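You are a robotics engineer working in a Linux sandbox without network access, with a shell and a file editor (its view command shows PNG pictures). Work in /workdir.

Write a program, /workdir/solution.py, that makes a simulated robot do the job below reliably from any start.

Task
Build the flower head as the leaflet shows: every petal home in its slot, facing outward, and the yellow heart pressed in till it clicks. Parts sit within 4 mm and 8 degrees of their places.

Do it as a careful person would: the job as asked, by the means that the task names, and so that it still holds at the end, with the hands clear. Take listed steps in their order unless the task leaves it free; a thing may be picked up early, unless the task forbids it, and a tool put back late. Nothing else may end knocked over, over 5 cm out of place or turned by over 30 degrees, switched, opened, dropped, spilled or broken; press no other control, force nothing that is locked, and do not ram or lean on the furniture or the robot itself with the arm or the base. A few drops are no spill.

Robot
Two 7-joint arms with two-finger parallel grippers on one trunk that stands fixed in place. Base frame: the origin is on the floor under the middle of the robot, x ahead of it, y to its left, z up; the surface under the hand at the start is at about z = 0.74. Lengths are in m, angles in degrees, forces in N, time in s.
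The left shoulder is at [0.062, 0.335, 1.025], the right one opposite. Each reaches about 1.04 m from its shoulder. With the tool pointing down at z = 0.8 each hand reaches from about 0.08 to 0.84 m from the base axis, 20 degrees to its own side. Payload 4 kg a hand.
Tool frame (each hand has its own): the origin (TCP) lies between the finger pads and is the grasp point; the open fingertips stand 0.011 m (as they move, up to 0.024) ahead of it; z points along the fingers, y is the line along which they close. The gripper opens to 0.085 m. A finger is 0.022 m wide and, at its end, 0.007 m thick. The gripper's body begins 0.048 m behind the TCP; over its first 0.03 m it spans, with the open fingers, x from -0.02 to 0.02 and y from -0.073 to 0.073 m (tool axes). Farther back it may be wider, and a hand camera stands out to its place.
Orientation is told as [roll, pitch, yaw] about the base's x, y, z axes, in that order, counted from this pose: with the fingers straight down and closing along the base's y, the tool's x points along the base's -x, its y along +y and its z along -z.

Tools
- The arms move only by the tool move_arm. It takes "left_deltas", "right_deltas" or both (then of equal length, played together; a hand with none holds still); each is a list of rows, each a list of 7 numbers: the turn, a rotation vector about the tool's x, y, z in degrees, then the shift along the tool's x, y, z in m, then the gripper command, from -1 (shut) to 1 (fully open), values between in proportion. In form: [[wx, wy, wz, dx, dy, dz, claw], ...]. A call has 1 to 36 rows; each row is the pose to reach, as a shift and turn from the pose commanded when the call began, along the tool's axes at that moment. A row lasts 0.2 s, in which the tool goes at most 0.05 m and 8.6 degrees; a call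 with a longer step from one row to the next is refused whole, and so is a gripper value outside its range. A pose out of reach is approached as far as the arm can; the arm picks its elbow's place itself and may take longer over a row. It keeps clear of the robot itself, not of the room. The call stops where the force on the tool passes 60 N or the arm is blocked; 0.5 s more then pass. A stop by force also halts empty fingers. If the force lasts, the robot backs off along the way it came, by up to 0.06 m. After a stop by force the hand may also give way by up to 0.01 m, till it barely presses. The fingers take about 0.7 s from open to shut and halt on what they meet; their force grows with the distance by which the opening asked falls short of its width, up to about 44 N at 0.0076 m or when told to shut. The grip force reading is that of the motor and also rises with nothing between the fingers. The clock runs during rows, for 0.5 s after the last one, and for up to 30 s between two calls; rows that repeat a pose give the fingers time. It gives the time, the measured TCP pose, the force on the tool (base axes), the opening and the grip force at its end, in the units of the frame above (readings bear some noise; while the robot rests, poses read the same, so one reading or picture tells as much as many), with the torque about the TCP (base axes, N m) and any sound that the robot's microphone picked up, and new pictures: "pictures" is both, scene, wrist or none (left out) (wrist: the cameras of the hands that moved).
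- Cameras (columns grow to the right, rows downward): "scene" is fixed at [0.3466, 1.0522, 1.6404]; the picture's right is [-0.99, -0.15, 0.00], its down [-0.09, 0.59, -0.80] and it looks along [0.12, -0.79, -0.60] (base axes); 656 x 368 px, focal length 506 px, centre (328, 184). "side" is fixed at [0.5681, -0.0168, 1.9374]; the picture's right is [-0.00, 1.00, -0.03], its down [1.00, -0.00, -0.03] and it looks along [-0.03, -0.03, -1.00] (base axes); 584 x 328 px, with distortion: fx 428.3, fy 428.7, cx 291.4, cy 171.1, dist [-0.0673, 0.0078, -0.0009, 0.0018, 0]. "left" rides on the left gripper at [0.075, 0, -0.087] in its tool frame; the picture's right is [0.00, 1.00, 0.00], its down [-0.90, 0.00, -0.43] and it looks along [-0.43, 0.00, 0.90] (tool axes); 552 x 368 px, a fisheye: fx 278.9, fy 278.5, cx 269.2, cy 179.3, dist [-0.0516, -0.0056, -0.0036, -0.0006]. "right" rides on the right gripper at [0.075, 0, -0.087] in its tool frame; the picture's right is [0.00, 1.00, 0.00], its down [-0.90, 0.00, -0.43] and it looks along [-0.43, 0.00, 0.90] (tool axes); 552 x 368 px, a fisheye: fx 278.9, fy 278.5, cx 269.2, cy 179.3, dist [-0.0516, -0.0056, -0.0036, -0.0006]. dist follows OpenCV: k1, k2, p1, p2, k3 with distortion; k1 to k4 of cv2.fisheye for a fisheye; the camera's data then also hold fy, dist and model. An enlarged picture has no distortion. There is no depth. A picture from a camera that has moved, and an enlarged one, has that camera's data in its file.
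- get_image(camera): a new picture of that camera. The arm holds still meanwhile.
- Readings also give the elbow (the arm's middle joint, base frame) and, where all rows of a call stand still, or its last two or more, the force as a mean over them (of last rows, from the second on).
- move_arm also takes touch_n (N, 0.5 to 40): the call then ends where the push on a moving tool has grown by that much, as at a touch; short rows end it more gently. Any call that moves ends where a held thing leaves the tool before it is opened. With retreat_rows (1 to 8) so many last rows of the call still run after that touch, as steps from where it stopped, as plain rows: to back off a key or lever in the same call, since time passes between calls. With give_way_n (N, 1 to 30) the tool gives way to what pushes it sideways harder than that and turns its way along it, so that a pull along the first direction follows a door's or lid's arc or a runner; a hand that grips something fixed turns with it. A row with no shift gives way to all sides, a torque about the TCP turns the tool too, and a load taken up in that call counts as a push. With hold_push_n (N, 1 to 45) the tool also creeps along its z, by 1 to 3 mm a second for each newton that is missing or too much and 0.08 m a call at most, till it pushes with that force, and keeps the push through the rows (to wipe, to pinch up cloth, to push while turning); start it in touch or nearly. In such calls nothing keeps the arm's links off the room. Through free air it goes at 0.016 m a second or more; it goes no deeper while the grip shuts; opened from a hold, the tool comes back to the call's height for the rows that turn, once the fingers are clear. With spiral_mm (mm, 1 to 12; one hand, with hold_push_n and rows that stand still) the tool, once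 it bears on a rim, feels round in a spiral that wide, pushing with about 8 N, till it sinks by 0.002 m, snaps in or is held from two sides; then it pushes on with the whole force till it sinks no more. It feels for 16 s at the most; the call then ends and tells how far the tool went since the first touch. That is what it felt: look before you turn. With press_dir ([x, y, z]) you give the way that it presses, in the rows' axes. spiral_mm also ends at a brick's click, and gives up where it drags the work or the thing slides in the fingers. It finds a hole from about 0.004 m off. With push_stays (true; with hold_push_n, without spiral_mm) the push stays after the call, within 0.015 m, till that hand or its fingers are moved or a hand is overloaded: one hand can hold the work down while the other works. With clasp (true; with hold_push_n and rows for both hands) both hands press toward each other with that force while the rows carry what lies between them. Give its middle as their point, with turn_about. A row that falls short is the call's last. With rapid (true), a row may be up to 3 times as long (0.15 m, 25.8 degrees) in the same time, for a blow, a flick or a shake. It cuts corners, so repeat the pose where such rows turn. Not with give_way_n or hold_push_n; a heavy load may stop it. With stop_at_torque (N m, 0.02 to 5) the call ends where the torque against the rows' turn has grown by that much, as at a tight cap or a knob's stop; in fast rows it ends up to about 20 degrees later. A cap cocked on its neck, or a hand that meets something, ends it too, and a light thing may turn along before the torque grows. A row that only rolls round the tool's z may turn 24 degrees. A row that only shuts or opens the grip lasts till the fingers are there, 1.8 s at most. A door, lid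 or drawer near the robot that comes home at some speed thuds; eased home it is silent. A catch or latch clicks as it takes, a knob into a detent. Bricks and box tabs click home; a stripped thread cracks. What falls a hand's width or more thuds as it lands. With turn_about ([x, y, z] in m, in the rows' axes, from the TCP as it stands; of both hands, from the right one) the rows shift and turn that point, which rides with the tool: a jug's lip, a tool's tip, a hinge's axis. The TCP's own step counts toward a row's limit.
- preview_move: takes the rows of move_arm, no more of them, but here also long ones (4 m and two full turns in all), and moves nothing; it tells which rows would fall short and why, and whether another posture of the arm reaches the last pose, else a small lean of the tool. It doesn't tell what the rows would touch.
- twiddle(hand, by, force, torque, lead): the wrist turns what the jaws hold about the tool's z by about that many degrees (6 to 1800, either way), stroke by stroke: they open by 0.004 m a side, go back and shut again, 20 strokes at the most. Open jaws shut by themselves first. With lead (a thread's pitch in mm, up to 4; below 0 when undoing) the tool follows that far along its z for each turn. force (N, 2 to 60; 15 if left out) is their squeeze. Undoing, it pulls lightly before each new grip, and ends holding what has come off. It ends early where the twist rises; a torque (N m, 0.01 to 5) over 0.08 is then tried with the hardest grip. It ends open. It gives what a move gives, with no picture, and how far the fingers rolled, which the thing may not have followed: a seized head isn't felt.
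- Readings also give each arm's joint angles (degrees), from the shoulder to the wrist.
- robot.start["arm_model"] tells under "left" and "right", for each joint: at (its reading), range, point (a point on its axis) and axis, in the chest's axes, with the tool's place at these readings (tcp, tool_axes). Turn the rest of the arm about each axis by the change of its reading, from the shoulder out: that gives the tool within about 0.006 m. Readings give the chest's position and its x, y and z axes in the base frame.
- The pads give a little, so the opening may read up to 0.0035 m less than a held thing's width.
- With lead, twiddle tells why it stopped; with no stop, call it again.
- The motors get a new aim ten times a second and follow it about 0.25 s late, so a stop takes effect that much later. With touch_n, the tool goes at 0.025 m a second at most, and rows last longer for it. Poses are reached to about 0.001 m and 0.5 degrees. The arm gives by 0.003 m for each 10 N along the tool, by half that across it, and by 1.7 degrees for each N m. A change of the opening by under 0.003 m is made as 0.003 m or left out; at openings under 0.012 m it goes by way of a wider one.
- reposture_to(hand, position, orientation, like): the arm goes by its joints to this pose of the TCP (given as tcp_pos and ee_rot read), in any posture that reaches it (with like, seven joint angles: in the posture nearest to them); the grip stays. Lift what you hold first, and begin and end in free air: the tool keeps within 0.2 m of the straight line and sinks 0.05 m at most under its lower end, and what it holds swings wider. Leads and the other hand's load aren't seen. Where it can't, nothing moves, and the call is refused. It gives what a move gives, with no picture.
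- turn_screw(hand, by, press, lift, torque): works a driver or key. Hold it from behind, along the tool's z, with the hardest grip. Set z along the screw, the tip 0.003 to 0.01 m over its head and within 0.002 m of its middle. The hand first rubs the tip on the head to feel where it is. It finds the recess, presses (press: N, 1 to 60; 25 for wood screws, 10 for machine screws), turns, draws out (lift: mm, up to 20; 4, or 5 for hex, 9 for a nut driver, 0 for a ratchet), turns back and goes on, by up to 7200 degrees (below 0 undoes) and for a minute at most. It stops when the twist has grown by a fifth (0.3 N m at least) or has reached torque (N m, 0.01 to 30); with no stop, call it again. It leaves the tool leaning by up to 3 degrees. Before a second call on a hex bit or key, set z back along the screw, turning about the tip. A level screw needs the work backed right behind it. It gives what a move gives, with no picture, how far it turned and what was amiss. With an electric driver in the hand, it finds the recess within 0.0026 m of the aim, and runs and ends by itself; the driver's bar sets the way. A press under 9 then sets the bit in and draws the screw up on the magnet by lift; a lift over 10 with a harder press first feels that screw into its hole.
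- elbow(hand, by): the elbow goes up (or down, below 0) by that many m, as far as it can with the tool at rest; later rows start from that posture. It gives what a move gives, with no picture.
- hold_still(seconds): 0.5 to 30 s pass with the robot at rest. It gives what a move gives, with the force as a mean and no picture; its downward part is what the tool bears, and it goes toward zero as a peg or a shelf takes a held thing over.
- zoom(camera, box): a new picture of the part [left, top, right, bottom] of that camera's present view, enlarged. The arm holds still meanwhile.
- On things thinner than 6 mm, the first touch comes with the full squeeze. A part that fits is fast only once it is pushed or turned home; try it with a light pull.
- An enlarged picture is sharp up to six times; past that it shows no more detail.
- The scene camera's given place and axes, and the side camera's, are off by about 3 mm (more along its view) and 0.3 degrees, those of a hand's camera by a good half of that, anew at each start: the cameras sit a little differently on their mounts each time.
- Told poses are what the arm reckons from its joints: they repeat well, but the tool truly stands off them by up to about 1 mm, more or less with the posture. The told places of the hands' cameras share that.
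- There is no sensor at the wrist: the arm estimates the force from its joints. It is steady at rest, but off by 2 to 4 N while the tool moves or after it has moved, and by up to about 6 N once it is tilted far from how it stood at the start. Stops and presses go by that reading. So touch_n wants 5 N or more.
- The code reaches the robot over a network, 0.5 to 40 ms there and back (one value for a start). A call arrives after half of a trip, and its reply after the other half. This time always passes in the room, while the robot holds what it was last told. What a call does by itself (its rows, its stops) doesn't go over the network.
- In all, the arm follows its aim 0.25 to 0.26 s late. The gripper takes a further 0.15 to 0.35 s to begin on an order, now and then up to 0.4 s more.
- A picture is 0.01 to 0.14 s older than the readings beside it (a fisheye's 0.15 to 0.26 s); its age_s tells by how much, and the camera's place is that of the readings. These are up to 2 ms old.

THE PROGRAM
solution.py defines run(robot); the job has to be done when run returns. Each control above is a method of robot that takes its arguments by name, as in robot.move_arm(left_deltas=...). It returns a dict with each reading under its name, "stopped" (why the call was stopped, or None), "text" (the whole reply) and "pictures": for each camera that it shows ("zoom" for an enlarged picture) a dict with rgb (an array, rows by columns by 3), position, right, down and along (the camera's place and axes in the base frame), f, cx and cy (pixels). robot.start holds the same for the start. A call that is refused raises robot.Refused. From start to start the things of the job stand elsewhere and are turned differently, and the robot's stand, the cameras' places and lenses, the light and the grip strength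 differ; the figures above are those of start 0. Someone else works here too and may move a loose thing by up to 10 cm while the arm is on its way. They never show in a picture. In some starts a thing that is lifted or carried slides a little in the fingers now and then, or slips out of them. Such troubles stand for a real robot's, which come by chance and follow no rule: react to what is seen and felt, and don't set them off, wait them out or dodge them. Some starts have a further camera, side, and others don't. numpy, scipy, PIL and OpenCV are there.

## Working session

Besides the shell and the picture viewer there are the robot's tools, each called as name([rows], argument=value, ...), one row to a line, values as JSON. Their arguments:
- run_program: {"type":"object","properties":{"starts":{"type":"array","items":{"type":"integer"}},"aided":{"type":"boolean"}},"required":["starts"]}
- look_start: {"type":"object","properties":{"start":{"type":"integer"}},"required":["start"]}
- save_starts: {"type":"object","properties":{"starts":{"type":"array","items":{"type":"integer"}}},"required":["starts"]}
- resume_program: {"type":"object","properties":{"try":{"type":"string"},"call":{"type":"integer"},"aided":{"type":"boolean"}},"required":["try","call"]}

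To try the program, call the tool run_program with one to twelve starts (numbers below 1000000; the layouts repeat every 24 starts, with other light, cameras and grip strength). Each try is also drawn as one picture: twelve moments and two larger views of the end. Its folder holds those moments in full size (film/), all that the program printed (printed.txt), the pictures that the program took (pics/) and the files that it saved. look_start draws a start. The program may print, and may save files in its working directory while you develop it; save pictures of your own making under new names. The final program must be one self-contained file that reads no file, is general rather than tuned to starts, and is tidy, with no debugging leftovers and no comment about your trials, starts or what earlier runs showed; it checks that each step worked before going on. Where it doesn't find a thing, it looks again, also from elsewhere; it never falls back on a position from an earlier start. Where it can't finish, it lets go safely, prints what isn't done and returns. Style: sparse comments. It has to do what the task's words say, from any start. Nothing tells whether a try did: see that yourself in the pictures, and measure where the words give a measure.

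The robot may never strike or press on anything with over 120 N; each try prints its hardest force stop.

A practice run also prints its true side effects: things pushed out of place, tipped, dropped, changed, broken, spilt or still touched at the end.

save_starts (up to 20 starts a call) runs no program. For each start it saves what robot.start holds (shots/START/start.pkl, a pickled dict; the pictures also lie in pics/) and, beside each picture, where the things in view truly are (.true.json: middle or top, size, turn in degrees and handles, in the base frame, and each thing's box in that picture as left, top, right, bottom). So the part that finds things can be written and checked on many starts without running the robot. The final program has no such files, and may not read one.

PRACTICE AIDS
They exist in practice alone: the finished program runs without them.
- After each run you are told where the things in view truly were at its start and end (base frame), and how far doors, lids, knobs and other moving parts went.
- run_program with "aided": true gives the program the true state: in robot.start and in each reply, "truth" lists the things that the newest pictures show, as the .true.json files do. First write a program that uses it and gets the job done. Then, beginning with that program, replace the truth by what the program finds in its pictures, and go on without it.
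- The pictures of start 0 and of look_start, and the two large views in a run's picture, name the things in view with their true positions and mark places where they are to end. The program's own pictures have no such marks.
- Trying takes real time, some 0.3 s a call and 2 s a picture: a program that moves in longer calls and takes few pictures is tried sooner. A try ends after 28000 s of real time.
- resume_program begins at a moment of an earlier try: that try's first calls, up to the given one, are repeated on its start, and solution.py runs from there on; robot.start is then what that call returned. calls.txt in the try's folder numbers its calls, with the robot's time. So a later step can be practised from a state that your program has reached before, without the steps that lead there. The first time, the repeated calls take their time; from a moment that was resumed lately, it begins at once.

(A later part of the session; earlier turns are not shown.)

```bash
cd /workdir; wc -l src/*.py; cat runs/047_start61/trace.txt | tail -150
```

```text
   287 src/a_shapes.py
   281 src/b_vision.py
   435 src/c_world.py
   171 src/d_arms.py
   447 src/e_plans.py
   179 src/f_rig.py
   467 src/g_job.py
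  2267 total
[61] unexplained [] missing [2]
[61] found {3: 1, 0: 7, 1: 6, 2: 2} [(3, [413.0, -12.0, 765.0], [64.0, 0.0, 79.0]), (0, [444.0, 346.0, 763.0], [-90.0, 0.0, 1.0]), (1, [674.0, -433.0, 764.0], [-91.0, -0.0, 2.0]), (0, [556.0, 345.0, 764.0], [-90.0, -0.0, 2.0]), (0, [669.0, 344.0, 763.0], [-91.0, -1.0, 2.0]), (0, [443.0, 252.0, 763.0], [-90.0, 0.0, 1.0]), (1, [676.0, -344.0, 764.0], [-91.0, 0.0, 2.0]), (1, [574.0, -432.0, 765.0], [-91.0, 0.0, 2.0]), (0, [556.0, 251.0, 763.0], [-90.0, -0.0, 2.0]), (1, [575.0, -343.0, 764.0], [-90.0, 0.0, 2.0]), (0, [668.0, 156.0, 763.0], [-90.0, -1.0, 2.0]), (1, [677.0, -255.0, 764.0], [-91.0, 0.0, 2.0]), (1, [577.0, -254.0, 764.0], [-91.0, 0.0, 2.0]), (0, [809.0, 255.0, 753.0], [9.0, 0.0, 32.0]), (2, [488.0, -345.0, 765.0], [-90.0, 0.0, 3.0]), (2, [419.0, -482.0, 753.0], [176.0, 3.0, 67.0])]
[99] unexplained [] missing [2]
[99] found {3: 1, 2: 4, 1: 7, 0: 7} [(3, [413.0, -12.0, 765.0], [64.0, 0.0, 80.0]), (2, [858.0, -621.0, 803.0], [136.0, 36.0, 171.0]), (1, [575.0, -343.0, 764.0], [-91.0, -0.0, 1.0]), (0, [555.0, 251.0, 765.0], [-91.0, -1.0, 2.0]), (1, [574.0, -433.0, 764.0], [-91.0, -1.0, 2.0]), (1, [675.0, -344.0, 764.0], [-91.0, -1.0, 2.0]), (0, [556.0, 345.0, 765.0], [-90.0, -1.0, 2.0]), (1, [675.0, -434.0, 763.0], [-92.0, -1.0, 1.0]), (0, [667.0, 156.0, 764.0], [-91.0, -1.0, 2.0]), (0, [669.0, 344.0, 764.0], [-91.0, -1.0, 2.0]), (1, [676.0, -255.0, 764.0], [-91.0, -1.0, 2.0]), (0, [443.0, 346.0, 764.0], [-91.0, -0.0, 2.0]), (1, [576.0, -254.0, 765.0], [-90.0, 0.0, 2.0]), (0, [443.0, 252.0, 763.0], [-90.0, -0.0, 2.0]), (0, [807.0, 255.0, 757.0], [10.0, 1.0, 33.0]), (2, [412.0, -417.0, 761.0], [81.0, -3.0, 52.0]), (2, [488.0, -345.0, 766.0], [-89.0, 1.0, 2.0]), (1, [818.0, -221.0, 772.0], [119.0, 33.0, -22.0]), (2, [387.0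, -446.0, 804.0], [88.0, 18.0, -162.0])]
[99] PICK left large petal False block -10 0 12 [6.  0.  1.5] 2.8 True
[116] hover True 0.94 85.0 [ 0.3 -0.2 -0.  -0.8 -0.3  0.1]
[121] in [ 0.7 -0.  -0. ]
[125] PICK left large petal False block -10 0 12 [7.5 0.  1.5] 1.5 True
[141] hover True 0.93 95.0 [-1.5  0.   0.  -1.5  0.   0.1]
[146] in [ 0.2 -0.   0. ]
[150] PICK left large petal False block 30 0 28 [-4.5  0.   0. ] 2.8 True
[167] hover True 0.93 160.0 [-0.   0.2  1.1 -1.1 -0.  -0. ]
[172] in [-0.6 -0.3 -0.2]
[176] PICK left large petal False block -10 0 12 [7.5 0.  1.5] 1.5 True
[194] hover True 0.96 104.0 [-0.4 -0.5 -0.7 -0.8 -0.2  0. ]
[199] in [-0.8  0.3 -1.2]
[203] PICK left large petal False block 10 0 8 [ 3.  0. -3.] 2.7 True
[218] hover True 1.0 119.0 [-0.2  0.   0.4 -0.6  0.3  0.1]
[223] in [ 0.5 -0.4  0.3]
[227] PICK right large petal False block -10 0 12 [7.5 0.  1.5] 2.0 True
[249] hover True 0.97 87.0 [ 1.8  0.1  0.8 -0.3  0.4  0. ]
[254] in [ 0.3 -0.5 -0.2]
[258] PICK left large petal False block 45 0 12 [0.  0.  1.5] 4.1 False
[286] laid
[286] PICK left large petal False block 30 0 1 [-4.5  0.   0. ] 2.5 True
[307] hover True 0.96 96.0 [ 0.7  0.1  1.  -0.1  0.6  0. ]
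[312] in [-0.  -0.7 -0.1]
[327] PICK right medium petal False block -10 0 11 [7.5 0.  1.5] 2.1 True
[346] hover True 0.97 71.0 [ 0.1  0.1  0.5 -0.3  1.2  0.3]
[351] in [-0.3  0.3  0.1]
[355] PICK right medium petal False block -10 4 13 [7.5 0.  1.5] 2.8 True
[373] hover True 0.81 75.0 [-0.2 -0.1  0.6 -0.5  1.9 -0.3]
[378] in [ 1.  -0.4  2.9]
[382] PICK right medium petal False block -10 0 12 [7.5 0.  1.5] 2.1 True
[397] hover True 0.89 94.0 [-0.6  0.1  1.2  0.2  1.5  0.1]
[402] in [0.3 0.9 0.5]
[406] PICK right medium petal False block -10 0 12 [7.5 0.  1.5] 2.1 True
[421] hover True 0.92 124.0 [-0.9  0.1  0.1  0.3  0.7  0.1]
[426] in [ 0.8  0.2 -0.5]
[430] PICK right medium petal False block -10 0 12 [7.5 0.  1.5] 2.1 True
[447] hover True 0.97 126.0 [-0.8 -0.1  0.9  0.2  0.7  0.3]
[452] in [ 0.7 -0.  -0.3]
[456] PICK right medium petal False block 10 8 12 [ 6.   0.  -1.5] 6.0 True
[471] hover True 0.94 110.0 [ 0.4 -0.  -2.1  1.1  3.2  0.1]
[476] in [ 1.6  0.5 -0.3]
[491] PICK right small petal False block 0 0 2 [7.5 0.  3. ] 0.7 True
[508] hover True 0.94 34.0 [ 0.4  0.  -0.6 -0.   0.5  0. ]
[513] in [ 0.7  0.3 -0. ]
[517] PICK right small petal False block 0 0 52 [7.5 0.  3. ] 1.6 True
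[533] hover True 0.94 115.0 [ 0.6  0.   0.3 -0.   0.   0.4]
[538] in [ 0.9  0.8 -0.2]
[542] PICK right small petal False block 120 0 59 [0.  0.  1.5] 8.2 False
[546] Setback: the right hand didn't arrive: it fell short.
[585] unexplained [] missing []
[585] found {3: 1, 2: 3} [(3, [413.0, -12.0, 765.0], [64.0, 0.0, 81.0]), (2, [419.0, -482.0, 757.0], [176.0, 1.0, 67.0]), (2, [917.0, -545.0, 744.0], [19.0, 19.0, -118.0]), (2, [856.0, -623.0, 802.0], [135.0, 33.0, 171.0])]
[585] PICK right small petal False block 60 0 7 [9.  0.  7.5] 4.4 False
[614] Setback: the small petal isn't where it was laid.
[647] unexplained [array([ 555., -120.,  897.]), array([545., -95., 911.]), array([ 495., -105.,  883.]), array([485., -65., 911.]), array([ 500., -140.,  869.])] missing [2]
[656] look_for [ 555. -120.  897.] None
[665] look_for [545. -95. 911.] None
[674] look_for [ 495. -105.  883.] None
[674] found {3: 1, 1: 1} [(3, [413.0, -12.0, 765.0], [64.0, 0.0, 81.0]), (1, [841.0, -209.0, 740.0], [163.0, 9.0, 21.0])]
[674] Setback: no small petal to take.
[706] unexplained [array([ 555., -115.,  897.]), array([ 495., -115.,  883.]), array([545., -95., 911.]), array([490., -80., 897.]), array([ 505., -150.,  869.])] missing [2]
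[715] look_for [ 555. -115.  897.] None
[724] look_for [ 495. -115.  883.] None
[733] look_for [490. -80. 897.] None
[733] found {3: 1, 2: 2, 1: 1} [(3, [413.0, -12.0, 764.0], [65.0, 0.0, 79.0]), (2, [857.0, 119.0, 812.0], [-54.0, 34.0, 155.0]), (2, [888.0, 85.0, 756.0], [-40.0, 38.0, -43.0]), (1, [864.0, -91.0, 752.0], [117.0, -8.0, -7.0])]
[733] PICK left small petal False block 165 0 35 [9.  0.  7.5] 10.0 False
[739] Setback: the small petal isn't where it was.
[767] unexplained [] missing []
[767] found {3: 1, 2: 3, 1: 1} [(3, [413.0, -12.0, 765.0], [65.0, 0.0, 80.0]), (2, [804.0, -187.0, 757.0], [70.0, -19.0, 11.0]), (1, [861.0, -38.0, 739.0], [-175.0, -1.0, 3.0]), (2, [846.0, -45.0, 759.0], [-99.0, 2.0, 21.0]), (2, [761.0, -205.0, 753.0], [-171.0, -5.0, -50.0])]
[767] Setback: no small petal to take.
[767] Setback: no way for the right hand.
[767] Setback: no way for the right hand.
[767] Setback: no way for the right hand.
[767] Setback: no way for the right hand.
[767] Setback: no way for the right hand.
[767] Setback: no way for the right hand.
[767] Not finished: too many setbacks in a row. Seats still empty: {'large petal': 0, 'medium petal': 0, 'small petal': 3, 'heart': 1}.
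```

```bash
cd /workdir; cat src/f_rig.py
```

```text
# ---------------------------------------------------------------- moving and looking

TRAVEL_LEVELS = (0.93, 1.0, 1.06, 1.12)


class Setback(Exception):
    """A step didn't go as planned, so the table has to be looked at anew."""


class NoWay(Setback):
    """A hand can't get where it should; nothing on the table has changed."""


def upright(x, y, z, lean=0, bearing=0):
    """A tool pose with the camera on the far side and the fingers leaning forward."""
    return shift(x, y, z) @ turn("ZYZ", bearing, -lean, 180) @ DOWN


def at_least(tool, level):
    return raised(tool, max(0, level - tool[2, 3]))


def routes(arm, goal, then):
    """Lists of poses with postures: straight up, across by the joints, to above the goal."""
    home = np.array([0.4, 0.27 * arm.side, 0])
    for pull, level in product((0, 0.3, 1), TRAVEL_LEVELS):
        heights = (*np.arange(level, 0.88, -0.02), 0)
        ups = ((pose := at_least(arm.aim, z), arm.nearest(pose, arm.joints)) for z in heights)
        overs = ((pose := at_least(goal, z), arm.reach(pose, goal, *then)[1]) for z in heights)
        route = [next((stop for stop in stops if stop[1] is not None), None)
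                 for stops in (ups, overs)]
        if route[0] is None or apart(route[0][0], arm.aim)[0] < 5 * MM:
            route[0] = arm.aim, arm.joints
        if route[1] is None:
            return
        for n, (pose, joints) in enumerate(route[:] if pull else (), 1):
            via = at_least(moved(pose, (home - pose[:3, 3]) * [pull, pull, 0]), level + 0.03)
            route.insert(n, (via, arm.nearest(via, joints)))
        yield [stop for stop in route if stop[1] is not None]


class Rig:
    """The robot's moves and pictures, with the state of its arms kept up to date."""

    def __init__(self, robot):
        self.robot, self.world = robot, World()
        self.arms = [Arm(name, robot.start) for name in ("left", "right")]
        self.clicked = False

    def partner(self, arm):
        return self.arms[arm is self.arms[0]]

    def read(self, arm, reply, aim):
        self.clicked |= any(sound in str(reply.get("heard")) for sound in ("snap", "click"))
        for each in self.arms:
            each.read(reply)
        stopped = reply["stopped"] or ("out of reach" if "out of reach" in reply["text"] else None)
        arm.aim = arm.tool if stopped else aim
        if arm.held and arm.opening == 0 and arm.width < 0.3 * arm.grip.width:
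            arm.held = None
            raise Setback("a part slipped out of the fingers")
        return stopped

    def move(self, arm, *goals, step=0.04, rest=0, **options):
        """Goes straight from goal to goal; tells why it was stopped, if it was."""
        poses = []
        for start, goal in zip((arm.aim, *goals), goals):
            delta = difference(start, goal)
            count = int(max(norm(delta[:3]) / step, np.degrees(norm(delta[3:])) / 7) + 1)
            poses += [moved(start, *np.split(delta * (n + 1) / count, 2)) for n in range(count)]
        poses += poses[-1:] * rest
        for first in range(0, len(poses), 24):
            chunk = poses[first:first + 24]
            deltas = [difference(np.eye(4), inv(arm.aim) @ pose) for pose in chunk]
            rows = [[*np.degrees(d[3:]).tolist(), *d[:3].tolist(), 2 * arm.opening / OPEN - 1]
                    for d in deltas]
            reply = self.robot.move_arm(**{f"{arm.name}_deltas": rows}, **options)
            if stopped := self.read(arm, reply, chunk[-1]):
                return stopped
        return None

    def glide(self, arm, *goals, **options):
        """A move through free air, which has to arrive."""
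        stopped = self.move(arm, *goals, **options)
        distance, angle = apart(arm.tool, goals[-1])
        if stopped or distance > 6 * MM or angle > 4:
            raise Setback(f"the {arm.name} hand didn't arrive: {stopped or 'it fell short'}")

    def fingers(self, arm, opening):
        """Opens or shuts the fingers, and waits till they are there or bear on something."""
        arm.opening = float(opening)
        for _ in range(3):
            self.move(arm, arm.aim)
            if abs(arm.width - opening) < 1.5 * MM or (arm.width > opening and arm.squeeze > 10):
                return

    def trim(self, arm, goal):
        """A short move that also takes out what the arm has fallen short of its aim."""
        arm.aim = arm.tool
        self.glide(arm, goal, step=0.01)

    def view(self, arm, picture):
        partner = self.partner(arm)
        links = partner.forward(partner.joints)[1][:-len(HAND_BALLS), :3]
        return View(picture, arm.mount, [(a.tool, round(a.width, 3)) for a in self.arms], links)

    def look(self, arm, points=None):
        """A picture from that hand's camera, enlarged round the points if any are given."""
        if points is None:
            picture = self.robot.get_image(camera=arm.name)["pictures"][arm.name]
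        else:
            axes = dict(zip(("right", "down", "along", "position"), (arm.tool @ CAMERA)[:3].T))
            lens = View({**arm.lens, **axes}, arm.mount)
            pixels, limits = lens.project(points), np.array(lens.size[::-1])
            size = np.clip(np.ptp(pixels, axis=0).max() + 24, 92, limits.min())
            corner = np.clip((pixels.min(0) + pixels.max(0) - size) / 2, 0, limits - size)
            box = np.r_[corner, corner + size].tolist()
            picture = self.robot.zoom(camera=arm.name, box=box)["pictures"]["zoom"]
        return self.view(arm, picture)

    def obstacles(self):
        clouds = [self.world.fixed_cloud(), *(thing.cloud for thing in self.world.things)]
        return cKDTree(thin(np.concatenate(clouds), 0.008))

    def travel(self, arm, goal, *then, patient=True, opening=None):
        """Brings the tool to the goal in a posture that also suits the poses after it."""
        partner, obstacles = self.partner(arm), self.obstacles()
        for attempt in range(1 + patient):
            if attempt:
                self.park(partner)
            avoid = partner.body(partner.joints)
            for route in routes(arm, goal, then):
                postures = np.array([joints for _, joints in route])
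                ahead = [arm.nearest(pose, postures[-1]) for pose in (goal, *then)]
                postures = np.r_[postures, ahead[:1]]
                way = np.array([arm.body(q) for a, b in zip(postures, postures[1:])
                                for q in np.linspace(a, b, int(np.abs(b - a).max() / 4) + 2)])
                room = obstacles.query(way[..., :3])[0] - way[..., 3]
                needed = np.clip(room[[0, -1 if then else 0]].min(0) - 0.003, -0.01, 0.012)
                needed = np.minimum(needed, np.maximum.accumulate(room) - 0.003)
                if ball_gap(np.concatenate([*way, *map(arm.body, ahead)]), avoid) < 0.025:
                    if patient and not attempt:
                        break
                elif (room > needed).all() and self.follow(arm, route):
                    if opening and not arm.held and opening != arm.opening:
                        self.fingers(arm, opening)
                    return self.glide(arm, goal, rest=1)
        raise NoWay(f"no way for the {arm.name} hand")

    def follow(self, arm, route):
        """False where the arm doesn't take the postures that the route was checked for."""
        (lifted, posture), *stops = route
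        if lifted is not arm.aim:
            self.glide(arm, lifted)
        return (np.abs(arm.joints - posture).max() < 60
                and all(self.swing(arm, pose, joints) for pose, joints in stops))

    def swing(self, arm, pose, joints, splits=3):
        """Goes to that posture by the joints, in shorter legs where the way bends or is refused."""
        postures = np.linspace(arm.joints, joints, 5)
        way = np.array([arm.forward(posture)[0] for posture in postures])
        bend = way[:, :3, 3] - np.linspace(way[0, :3, 3], way[-1, :3, 3], 5)
        if not splits or (norm(bend, axis=1).max() < 0.15 and bend[:, 2].min() > -0.04):
            angles = Rotation.from_matrix((pose @ DOWN)[:3, :3]).as_euler("xyz", degrees=True)
            with suppress(self.robot.Refused):
                reply = self.robot.reposture_to(hand=arm.name, position=pose[:3, 3].tolist(),
                                                orientation=angles.tolist(), like=joints.tolist())
                if stopped := self.read(arm, reply, pose):
                    raise Setback(f"the {arm.name} hand was stopped: {stopped}")
                return True
        return (splits > 0 and self.swing(arm, way[2], postures[2], splits - 1)
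                and self.swing(arm, pose, joints, splits - 1))

    def park(self, arm):
        place = upright(0.25, 0.56 * arm.side, 1.08, 0, 40 * arm.side)
        if apart(arm.aim, place)[0] > 0.01:
            self.travel(arm, place, patient=False)
```

```bash
cd /workdir; cat src/g_job.py
```

```text
# ---------------------------------------------------------------- the job

OUTLOOKS = ((-0.10, 0.08, 35), (0.03, 0.12, 38), (0.06, 0.36, 32), (-0.04, 0.48, 28),
            (-0.17, 0.42, 30), (-0.17, 0.22, 32))  # from the board's middle, and the lean
ENTRY, SHOW_HEIGHTS = 0.021, (0.13, 0.105, HOVER)
SLIDES = ((0, 0), (6, 2), (3, 12), (3, -12))  # of a held part: mm down, degrees about the pads
TOUCH_N, PRESS_N, CLICK_N = 7, 14, (17, 25, 34)
HOME_MM, HOME_DEGREES = 3, 6.5


class Stuck(Exception):
    """There is no way left to go on."""


class Job(Rig):
    def __init__(self, robot):
        super().__init__(robot)
        self.surveys = self.setbacks = self.doubts = self.tries = self.misses = 0
        self.stale, self.calibrated, self.direct = True, False, True
        self.checked, self.failures = 0, []

    def planner(self, bold=False):
        return Planner(self.world, self.arms, self.failures, bold)

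    def nearest_arm(self):
        return min(self.arms, key=lambda arm: norm(arm.tool[:3, 3] - self.world.hub.middle))

    def pictures(self, arm, poses, points=None, patient=True):
        """Views from those of the poses that the hand can get to."""
        views = []
        for pose in poses:
            with suppress(Setback):
                self.travel(arm, pose, patient=patient, opening=OPEN)
                views.append(self.look(arm, points))
        return views

    def close_ups(self, arm, thing, count=3):
        """Views of a thing from different sides."""
        spread = 0.08 if thing.kind == HUB else 0.05
        points = np.concatenate([thing.cloud + spread * way for way in (*np.eye(3), *-np.eye(3))])
        views = []
        for hand, bearing in product((arm, self.partner(arm)), (0, 90, 180, 135, 45, -60)):
            if len(views) < count:
                pose = facing(thing.middle, (bearing + 9 * self.setbacks) * hand.side, 58, 0.32, 22)
                views += self.pictures(hand, [pose], points)
        return views

    def survey_views(self):
        """Pictures from over the whole table, from a little elsewhere each time."""
        views, n = [], self.surveys
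        self.surveys += 1
        if not n:
            views = [self.view(arm, arm.lens) for arm in self.arms]
        board = find_board(views) if views else self.world.board
        middle = (np.mean(AREA_X), 0) if board is None else board[:2, 3]
        for arm in self.arms:
            self.park(self.partner(arm))
            views += self.pictures(arm, [
                upright(middle[0] + x + 0.02 * np.sin(2 * n),
                        middle[1] + (y + 0.04 * np.sin(3 * n)) * arm.side, 1.06, lean,
                        20 * np.sin(1.3 * n)) for x, y, lean in OUTLOOKS])
        return views

    def calibrate(self, views):
        """Finds from the hub how each hand's camera sits on its mount."""
        hub = self.world.hub
        for arm in self.arms[::-1]:
            own = [view for view in views if view.mount is arm.mount and view.sees(hub.middle)]
            poses = [facing(hub.middle, 165 * arm.side, 76, 0.27, 12, spin * arm.side)
                     for spin in (75, 170, 265)]
            own += self.pictures(arm, poses, hub.cloud)
            self.world.fit_hub(own, mount=arm.mount)
        self.calibrated = True

    def survey(self):
        world, views = self.world, self.survey_views()
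        if world.hub is None:
            world.board = find_board(views)
        if world.board is None:
            raise Setback("the board isn't in sight")
        if world.leaflet is None:
            world.leaflet = find_leaflet(views, world.board)
        world.hide_leaflet(views)
        if not (world.hub and world.fit_hub(best_views(views, world.hub.middle))
                or world.find_hub(views)):
            raise Setback("the hub isn't in sight")
        if not self.calibrated:
            self.calibrate(views)
        self.follow_up(world.find_parts(views))
        world.find_clutter(views, 0.03 * min(self.setbacks, 4))
        self.stale = bool(world.missing()) and self.surveys == 1

    def follow_up(self, unexplained):
        """Takes a closer look at a few places where a missing part may lie."""
        visited = []
        for place, kinds in unexplained:
            kinds = [kind for kind in kinds if kind in self.world.missing()]
            known = [*visited, *(part.middle for part in self.world.loose)]
            if kinds and len(visited) < 3 and all(norm(place - other) > 0.03 for other in known):
                visited.append(place)
                arm = min(self.arms, key=lambda each: norm(each.shoulder - place))
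                self.look_for(arm, Thing(kinds[0], shift(*place - SHAPES[kinds[0]].middle)), kinds)

    def look_for(self, arm, guess, kinds):
        """Lists the loose part that close-ups show about there; None if they show none."""
        world, views = self.world, self.close_ups(arm, guess)
        world.hide_leaflet(views)
        found = world.identify(views, guess.middle, kinds, world.things)
        if found:
            world.loose.append(found)
        return found

    def fetch(self, kind):
        plan = self.planner().next_plan(kind)
        if plan is None and self.doubts > 1:
            plan = self.planner(bold=True).next_plan(kind)
        if plan is None:
            self.doubts += 1
            if self.doubts > 4:
                raise Stuck(f"no {NAMES[kind]} that can be taken is in sight")
            raise Setback(f"no {NAMES[kind]} to take")
        self.failures.append(plan)
        plan.way_out = self.planner().way_inland(plan)
        way_in = self.approach(plan)
        if plan.push is not None:
            return self.push(plan)
        self.pick(plan, way_in)
        self.failures.pop()
        self.direct, self.tries, self.doubts = plan.direct, 0, 0

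    def approach(self, plan):
        """Brings the hand close to the part and measures its pose anew from there."""
        arm, part, grip, world = plan.arm, plan.part, plan.grip, self.world
        way_in = [moved(plan.tool, step) for step in plan.way_in]
        shifts = waypoints(plan.way_in) @ plan.tool[:3, :3]
        roomy = gaps(plan.tool, OPEN, self.planner().cloud(None), shifts).min() > 0.006
        self.travel(arm, way_in[0], plan.tool, moved(plan.tool, plan.way_out[-1]),
                    opening=OPEN if roomy else max(0.06, plan.opening))
        self.glide(arm, *way_in[1:], rest=1)
        seen = replace(part)
        score = world.fit_part(seen, [self.look(arm, part.cloud)], world.others(part),
                               (6, 4, 3, 2, 1, 1), (4, 4, 1, 3, 3, 4))
        turned = apart(seen.pose, part.pose)[1]
        if score > 0.45 and norm(seen.middle - part.middle) < 0.009 and turned < 25:
            part.pose = seen.pose
        elif self.planner().setbacks(arm, part, grip) < 5:
            self.glide(arm, *way_in[1::-1])
            raise Setback(f"the {NAMES[part.kind]} isn't where it was")
        return way_in

    def push(self, plan):
        arm, tool = plan.arm, plan.tool
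        self.world.attempts["pushes"] += 1
        self.stale = True
        self.fingers(arm, 0)
        self.trim(arm, backed(tool, 0.04))
        self.move(arm, tool, step=0.005, touch_n=TOUCH_N)
        self.move(arm, moved(arm.aim, plan.push), step=0.004, touch_n=TOUCH_N)
        clear = moved(arm.aim, -0.004 * unit(plan.push))
        away = backed(clear, LOOK_BACK)
        self.glide(arm, clear, away, at_least(away, CARRY_Z), step=0.02)

    def pick(self, plan, way_in):
        arm, part, grip, tool = plan.arm, plan.part, plan.grip, plan.tool
        self.fingers(arm, plan.opening)
        self.trim(arm, backed(tool, 0.04))
        touched = self.move(arm, tool, step=0.005, touch_n=TOUCH_N + 2)
        if not touched or apart(arm.tool, tool)[0] < 4 * MM:
            self.fingers(arm, grip.width - 2 * MM if part.sunk and grip.skew else 0)
        slack = HOLDS[grip.hold][1]
        if not -slack < (arm.width - grip.width) / MM < slack + grip.skew / 10:
            self.fingers(arm, plan.opening)
            self.move(arm, *way_in[::-1])
            raise Setback(f"the {NAMES[part.kind]} wasn't gripped")
        self.world.loose.remove(part)
        arm.held, arm.grip = part, grip.fixed(grip.settled @ plan.offset)
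        part.sunk, start = False, arm.aim
        self.move(arm, moved(start, plan.way_out[0]), step=0.006)
        arm.opening = 0
        self.glide(arm, *(moved(start, step) for step in plan.way_out[1:]), step=0.02)

    def posts(self, arm, goal):
        """Places from which the other hand sees what this one holds, best those from its side."""
        watcher, part = self.partner(arm), arm.held
        target = np.r_[self.world.hub.middle[:2], round(part.pose[2, 3], 2)]
        lowered = arm.body(arm.nearest(goal, arm.joints))
        found = []
        for elevation, bearing in product((12, 26), (100, 135, 65)):
            post = facing(target, bearing * watcher.side, elevation, 0.35, 36)
            joints = watcher.reach(post)[1]
            if joints is not None and ball_gap(watcher.body(joints), lowered) > 0.025:
                sight = unit(part.pose[:3, 3] - (post @ CAMERA)[:3, 3])
                end_on = abs(sight @ part.pose[:3, 0]) * (part.kind < HEART)
                moves = apart(post, watcher.aim)[0] > 0.02
                found.append((end_on ** 2 + elevation / 25 + 0.3 * moves, post))
        posts = [post for _, post in sorted(found, key=lambda entry: entry[0])]
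        first = self.misses % 3
        return posts[first:] + posts[:first]

    def watch(self, arm, goal):
        """A view by the other hand of the held part and the hub under it."""
        watcher = self.partner(arm)
        points = np.r_[arm.held.cloud + 0.01 * UP, self.world.hub.middle + circle(0.06, 0)]
        for post in self.posts(arm, goal):
            if apart(post, watcher.aim)[0] < 0.02 and watcher.opening == OPEN:
                return self.look(watcher, points)
            for view in self.pictures(watcher, [post], points, patient=False):
                return view
        return None

    def register(self, view, part):
        """Brings the other hand's view in line with the hub; tells how far it may be off (mm)."""
        pose, match = self.world.match_hub([view], [part], (2, 2, 2, 0.05, 0.05, 0.3), (3, 2, 1, 1),
                                           slop=0.01)
        if match.support < 0.6 or match.count < 25:
            return 1.5
        view.told = moved(view.told, self.world.hub.pose[:3, 3] - pose[:3, 3])
        return 0.4

    def look_down(self, arm, index):
        """A view of the held part and the hub, whose place it corrects; None if that has gone."""
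        part, world = arm.held, self.world
        part.pose = arm.tool @ inv(arm.grip.settled)
        around = [apply(world.seat_pose(*slot), circle(0.035, 0, 8))
                  for slot in ((part.kind, index), (HEART, 0))]
        view = self.look(arm, np.concatenate([part.cloud, *around]))
        return view if world.fit_hub([view], [part]) else None

    def find_hub_again(self, arm):
        """Looks about for the hub without putting the held part down."""
        world, watcher = self.world, self.partner(arm)
        views = [self.look(arm), *self.pictures(watcher, [
            facing(world.hub.middle, bearing * watcher.side, 42, 0.42, 25)
            for bearing in (135, 100, 65)], patient=False)]
        world.hide_leaflet(views)
        for view in views:
            view.clear &= 1 - grow(view.draw(arm.held), 2)
        before = world.hub.pose
        if not (world.fit_hub(views) or world.find_hub(views)):
            raise Setback("the hub isn't in sight")
        distance, angle = apart(before, world.hub.pose)
        if distance > 5 * MM or angle > 4:
            raise Setback("the hub has been moved")

    def inspect(self, arm, index, goal):
        """Measures the hub's place and how the part sits in the fingers; False if it can't."""
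        part, own = arm.held, self.look_down(arm, index)
        if own is None:
            self.find_hub_again(arm)
            own = self.look(arm, part.cloud)
        side = self.watch(arm, goal)
        views, slop = ([own, side], (0.3, self.register(side, part))) if side else ([own], 0.3)
        best, best_support = None, 0.65 - 0.05 * self.misses
        leeway = (5, 2, 5, 12, 15, 12) if part.kind == HEART else (5, 0.3, 5, 0.7, 15, 0.7)
        for slide, pitch in SLIDES:
            seen = replace(part, held=True, pose=raised(part.pose, -slide * MM) @ turn("y", pitch))
            match = fit(seen, views, self.world.things, leeway, (8, 6, 4, 3, 2, 1, 1),
                        arm.tool[:3, :3], slop)
            if match.support > best_support and match.count > 20:
                best, best_support = seen, match.support + 0.03
            if best_support > 0.93:
                break
        if best:
            arm.grip = arm.grip.fixed(inv(best.pose) @ arm.tool)
        return best is not None or self.misses > 5

    def seat_tool(self, arm, index, spin):
        return self.world.seat_pose(arm.held.kind, index) @ turn("z", spin) @ arm.grip.settled

    def choose_seat(self, arm):
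        _, index, spin = self.planner().best_seat(arm, arm.held, arm.grip, np.zeros(1))
        return None if index is None else (index, spin)

    def deliver(self, arm):
        world, kind = self.world, arm.held.kind
        self.tries += 1
        if self.tries > 9 or self.misses > 12:
            raise Stuck(f"a {NAMES[kind]} won't go in")
        choice = self.direct and self.tries < 5 and self.choose_seat(arm)
        if not choice:
            return self.lay_down(arm)
        slot = kind, choice[0]
        world.attempts[slot] += 1
        if not self.try_seat(arm, *choice):
            self.misses += 1
            return None
        world.seated[slot] = world.seated_part(*slot)
        self.let_go(arm)
        view = self.look(arm, np.r_[world.seated[slot].cloud, world.hub.middle + circle(0.04, 0)])
        self.confirm(arm, [slot], [view])
        self.setbacks = self.misses = 0

    def try_seat(self, arm, index, spin):
        tool = self.seat_tool(arm, index, spin)
        height = next((h for h in SHOW_HEIGHTS if arm.reach(raised(tool, h), tool)[0] < 5), HOVER)
        self.travel(arm, raised(tool, height), tool)
        if not self.inspect(arm, index, tool):
            self.direct = self.tries < 2
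            return False
        tool, planner = self.seat_tool(arm, index, spin), self.planner()
        if planner.placing_costs(arm, arm.grip, tool @ inv(arm.grip.settled),
                                 planner.cloud(None))[0] == np.inf:
            return False
        self.glide(arm, raised(tool, height - 0.02), raised(tool, ENTRY), step=0.025, rest=1)
        near = self.look_down(arm, index)
        if (near or self.misses) and self.insert(arm, index, spin):
            return True
        self.glide(arm, raised(arm.aim, 0.02), raised(arm.aim, 0.05), step=0.01)
        return False

    def insert(self, arm, index, spin):
        """Feels the tang into its slot and pushes it home; False where it doesn't go."""
        tool = self.seat_tool(arm, index, spin)

        def height():
            return arm.tool[2, 3] - tool[2, 3]

        self.clicked = False
        self.trim(arm, raised(tool, ENTRY - 0.002))
        self.move(arm, raised(tool, 0.005), step=0.002, touch_n=TOUCH_N)
        if height() > 0.011 and self.misses > 2:
            self.move(arm, arm.aim, rest=2, hold_push_n=9, spiral_mm=3,
                      press_dir=(-tool[2, :3]).tolist())
        if height() > 0.011:
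            return False
        if arm.held.kind == HEART:
            self.press_till_click(arm)
            return True
        self.press(arm, PRESS_N)
        return abs(height()) < 0.0035

    def press(self, arm, force):
        self.move(arm, raised(arm.aim, -0.008 - force * 0.8 * MM), step=0.002, touch_n=force)

    def press_till_click(self, arm):
        for force in CLICK_N:
            if not self.clicked:
                self.press(arm, force)

    def press_from_above(self):
        """Pushes on the heart's top with shut fingers."""
        self.world.attempts["presses"] += 1
        self.checked = HEART
        arm, (x, y, z) = self.nearest_arm(), self.world.seated[HEART, 0].cloud.T
        tool = upright(x.mean(), y.mean(), z.max() + FINGERTIP + 0.012)
        self.travel(arm, raised(tool, 0.03), tool)
        self.fingers(arm, 0)
        self.move(arm, raised(tool, -0.015), step=0.003, touch_n=TOUCH_N)
        self.press_till_click(arm)
        self.glide(arm, raised(tool, 0.05), step=0.02)

    def is_home(self, slot, views):
        world, thing = self.world, self.world.seated[slot]
        seen, play = replace(thing), 1 if thing.kind == HEART else 5
        score = world.fit_part(seen, views, world.others(thing), (4, 3, 2, 1),
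                               (3, 3, 3, play, play, 4))
        distance, angle = apart(seen.pose, thing.pose)
        return (score > 0.35 and distance < HOME_MM * MM
                and (angle < HOME_DEGREES or thing.kind == HEART))

    def confirm(self, arm, slots, views):
        """Checks that these seats are filled, with a closer look where that is in doubt."""
        world = self.world
        world.fit_hub(views)
        for slot in slots:
            if not self.is_home(slot, views):
                closer = self.close_ups(arm, world.seated[slot])
                if not (world.fit_hub(closer) or self.is_home(slot, closer)):
                    world.find_hub(closer)
                if not self.is_home(slot, closer):
                    del world.seated[slot]
                    self.checked = min(self.checked, slot[0])
                    raise Setback(f"a {NAMES[slot[0]]} isn't home")

    def check_rings(self, count):
        """Looks the flower over once a ring is full."""
        arm = self.nearest_arm()
        self.confirm(arm, list(self.world.seated), self.close_ups(arm, self.world.hub))
        self.checked = count

    def let_go(self, arm):
        arm.held, gripped = None, arm.width
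        for extra in (0, 3.5, 7, 11):  # petals on both sides can keep the fingers from parting
            self.fingers(arm, max(arm.grip.release, gripped + 3.5 * MM) + extra * MM)
            if arm.width > gripped + 2 * MM:
                break
        away = backed(arm.aim, arm.grip.retreat)
        self.glide(arm, away, raised(away, 0.06), step=0.015)
        self.fingers(arm, OPEN)

    def lay_down(self, arm):
        part, world = arm.held, self.world
        _, pose, rest = self.planner().best_spot(arm, part, arm.grip, np.zeros(1))
        if pose is None:
            raise Setback(f"no room to lay the {NAMES[part.kind]} down")
        tool = pose @ arm.grip.settled
        world.attempts[area(rest)] += 1
        self.travel(arm, raised(tool, HOVER), tool)
        world.attempts[area(rest)] -= 1
        self.glide(arm, raised(tool, 0.02), step=0.02)
        self.move(arm, tool, step=0.003, touch_n=TOUCH_N)
        self.let_go(arm)
        part.pose = rest
        found = self.look_for(arm, part, [part.kind])
        if found is None or found.pose[2, :3] @ rest[2, :3] < 0.8:
            world.attempts[slant(pose)] += 2
        if found is None:
            raise Setback(f"the {NAMES[part.kind]} isn't where it was laid")
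        found.cleared = True

    def step(self):
        """Does the next thing that is due; False once the flower is whole."""
        holder = next((arm for arm in self.arms if arm.held), None)
        due = next((kind for kind in range(len(RINGS)) if self.world.free_seats(kind)), len(RINGS))
        if holder:
            self.deliver(holder)
        elif self.stale:
            self.survey()
        elif self.checked < due:
            self.check_rings(due)
        elif due < len(RINGS):
            self.fetch(due)
        elif not self.clicked and self.world.attempts["presses"] < 2:
            self.press_from_above()
        else:
            return False
        return True

    def work(self):
        for _ in range(200):
            try:
                if not self.step():
                    return
            except (Setback, self.robot.Refused, ValueError) as setback:
                print(f"Setback: {setback}.")
                self.setbacks += 1
                self.stale |= not isinstance(setback, NoWay) or self.setbacks % 3 == 0
                if self.setbacks > 10:
                    raise Stuck("too many setbacks in a row") from setback
        raise Stuck("too many steps")

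    def withdraw(self):
        """Puts down what is still held and takes the hands out of the way."""
        for arm in self.arms:
            with suppress(Setback, self.robot.Refused):
                if arm.held:
                    self.lay_down(arm)
            with suppress(Setback, self.robot.Refused):
                if arm.held:
                    self.move(arm, raised(arm.aim, BOARD_Z - arm.aim[2, 3]), step=0.005, touch_n=5)
                    self.let_go(arm)
        for arm in self.arms * 2:
            with suppress(Setback, self.robot.Refused):
                self.park(arm)


def run(robot):
    job = Job(robot)
    try:
        job.work()
        print("The flower head is built." if job.clicked else
              "All parts are in, but the heart wasn't heard to click.")
    except Exception as reason:
        missing = {NAMES[kind]: len(job.world.free_seats(kind)) for kind in range(len(RINGS))}
        print(f"Not finished: {reason}. Seats still empty: {missing}.")
    finally:
        job.withdraw()
```

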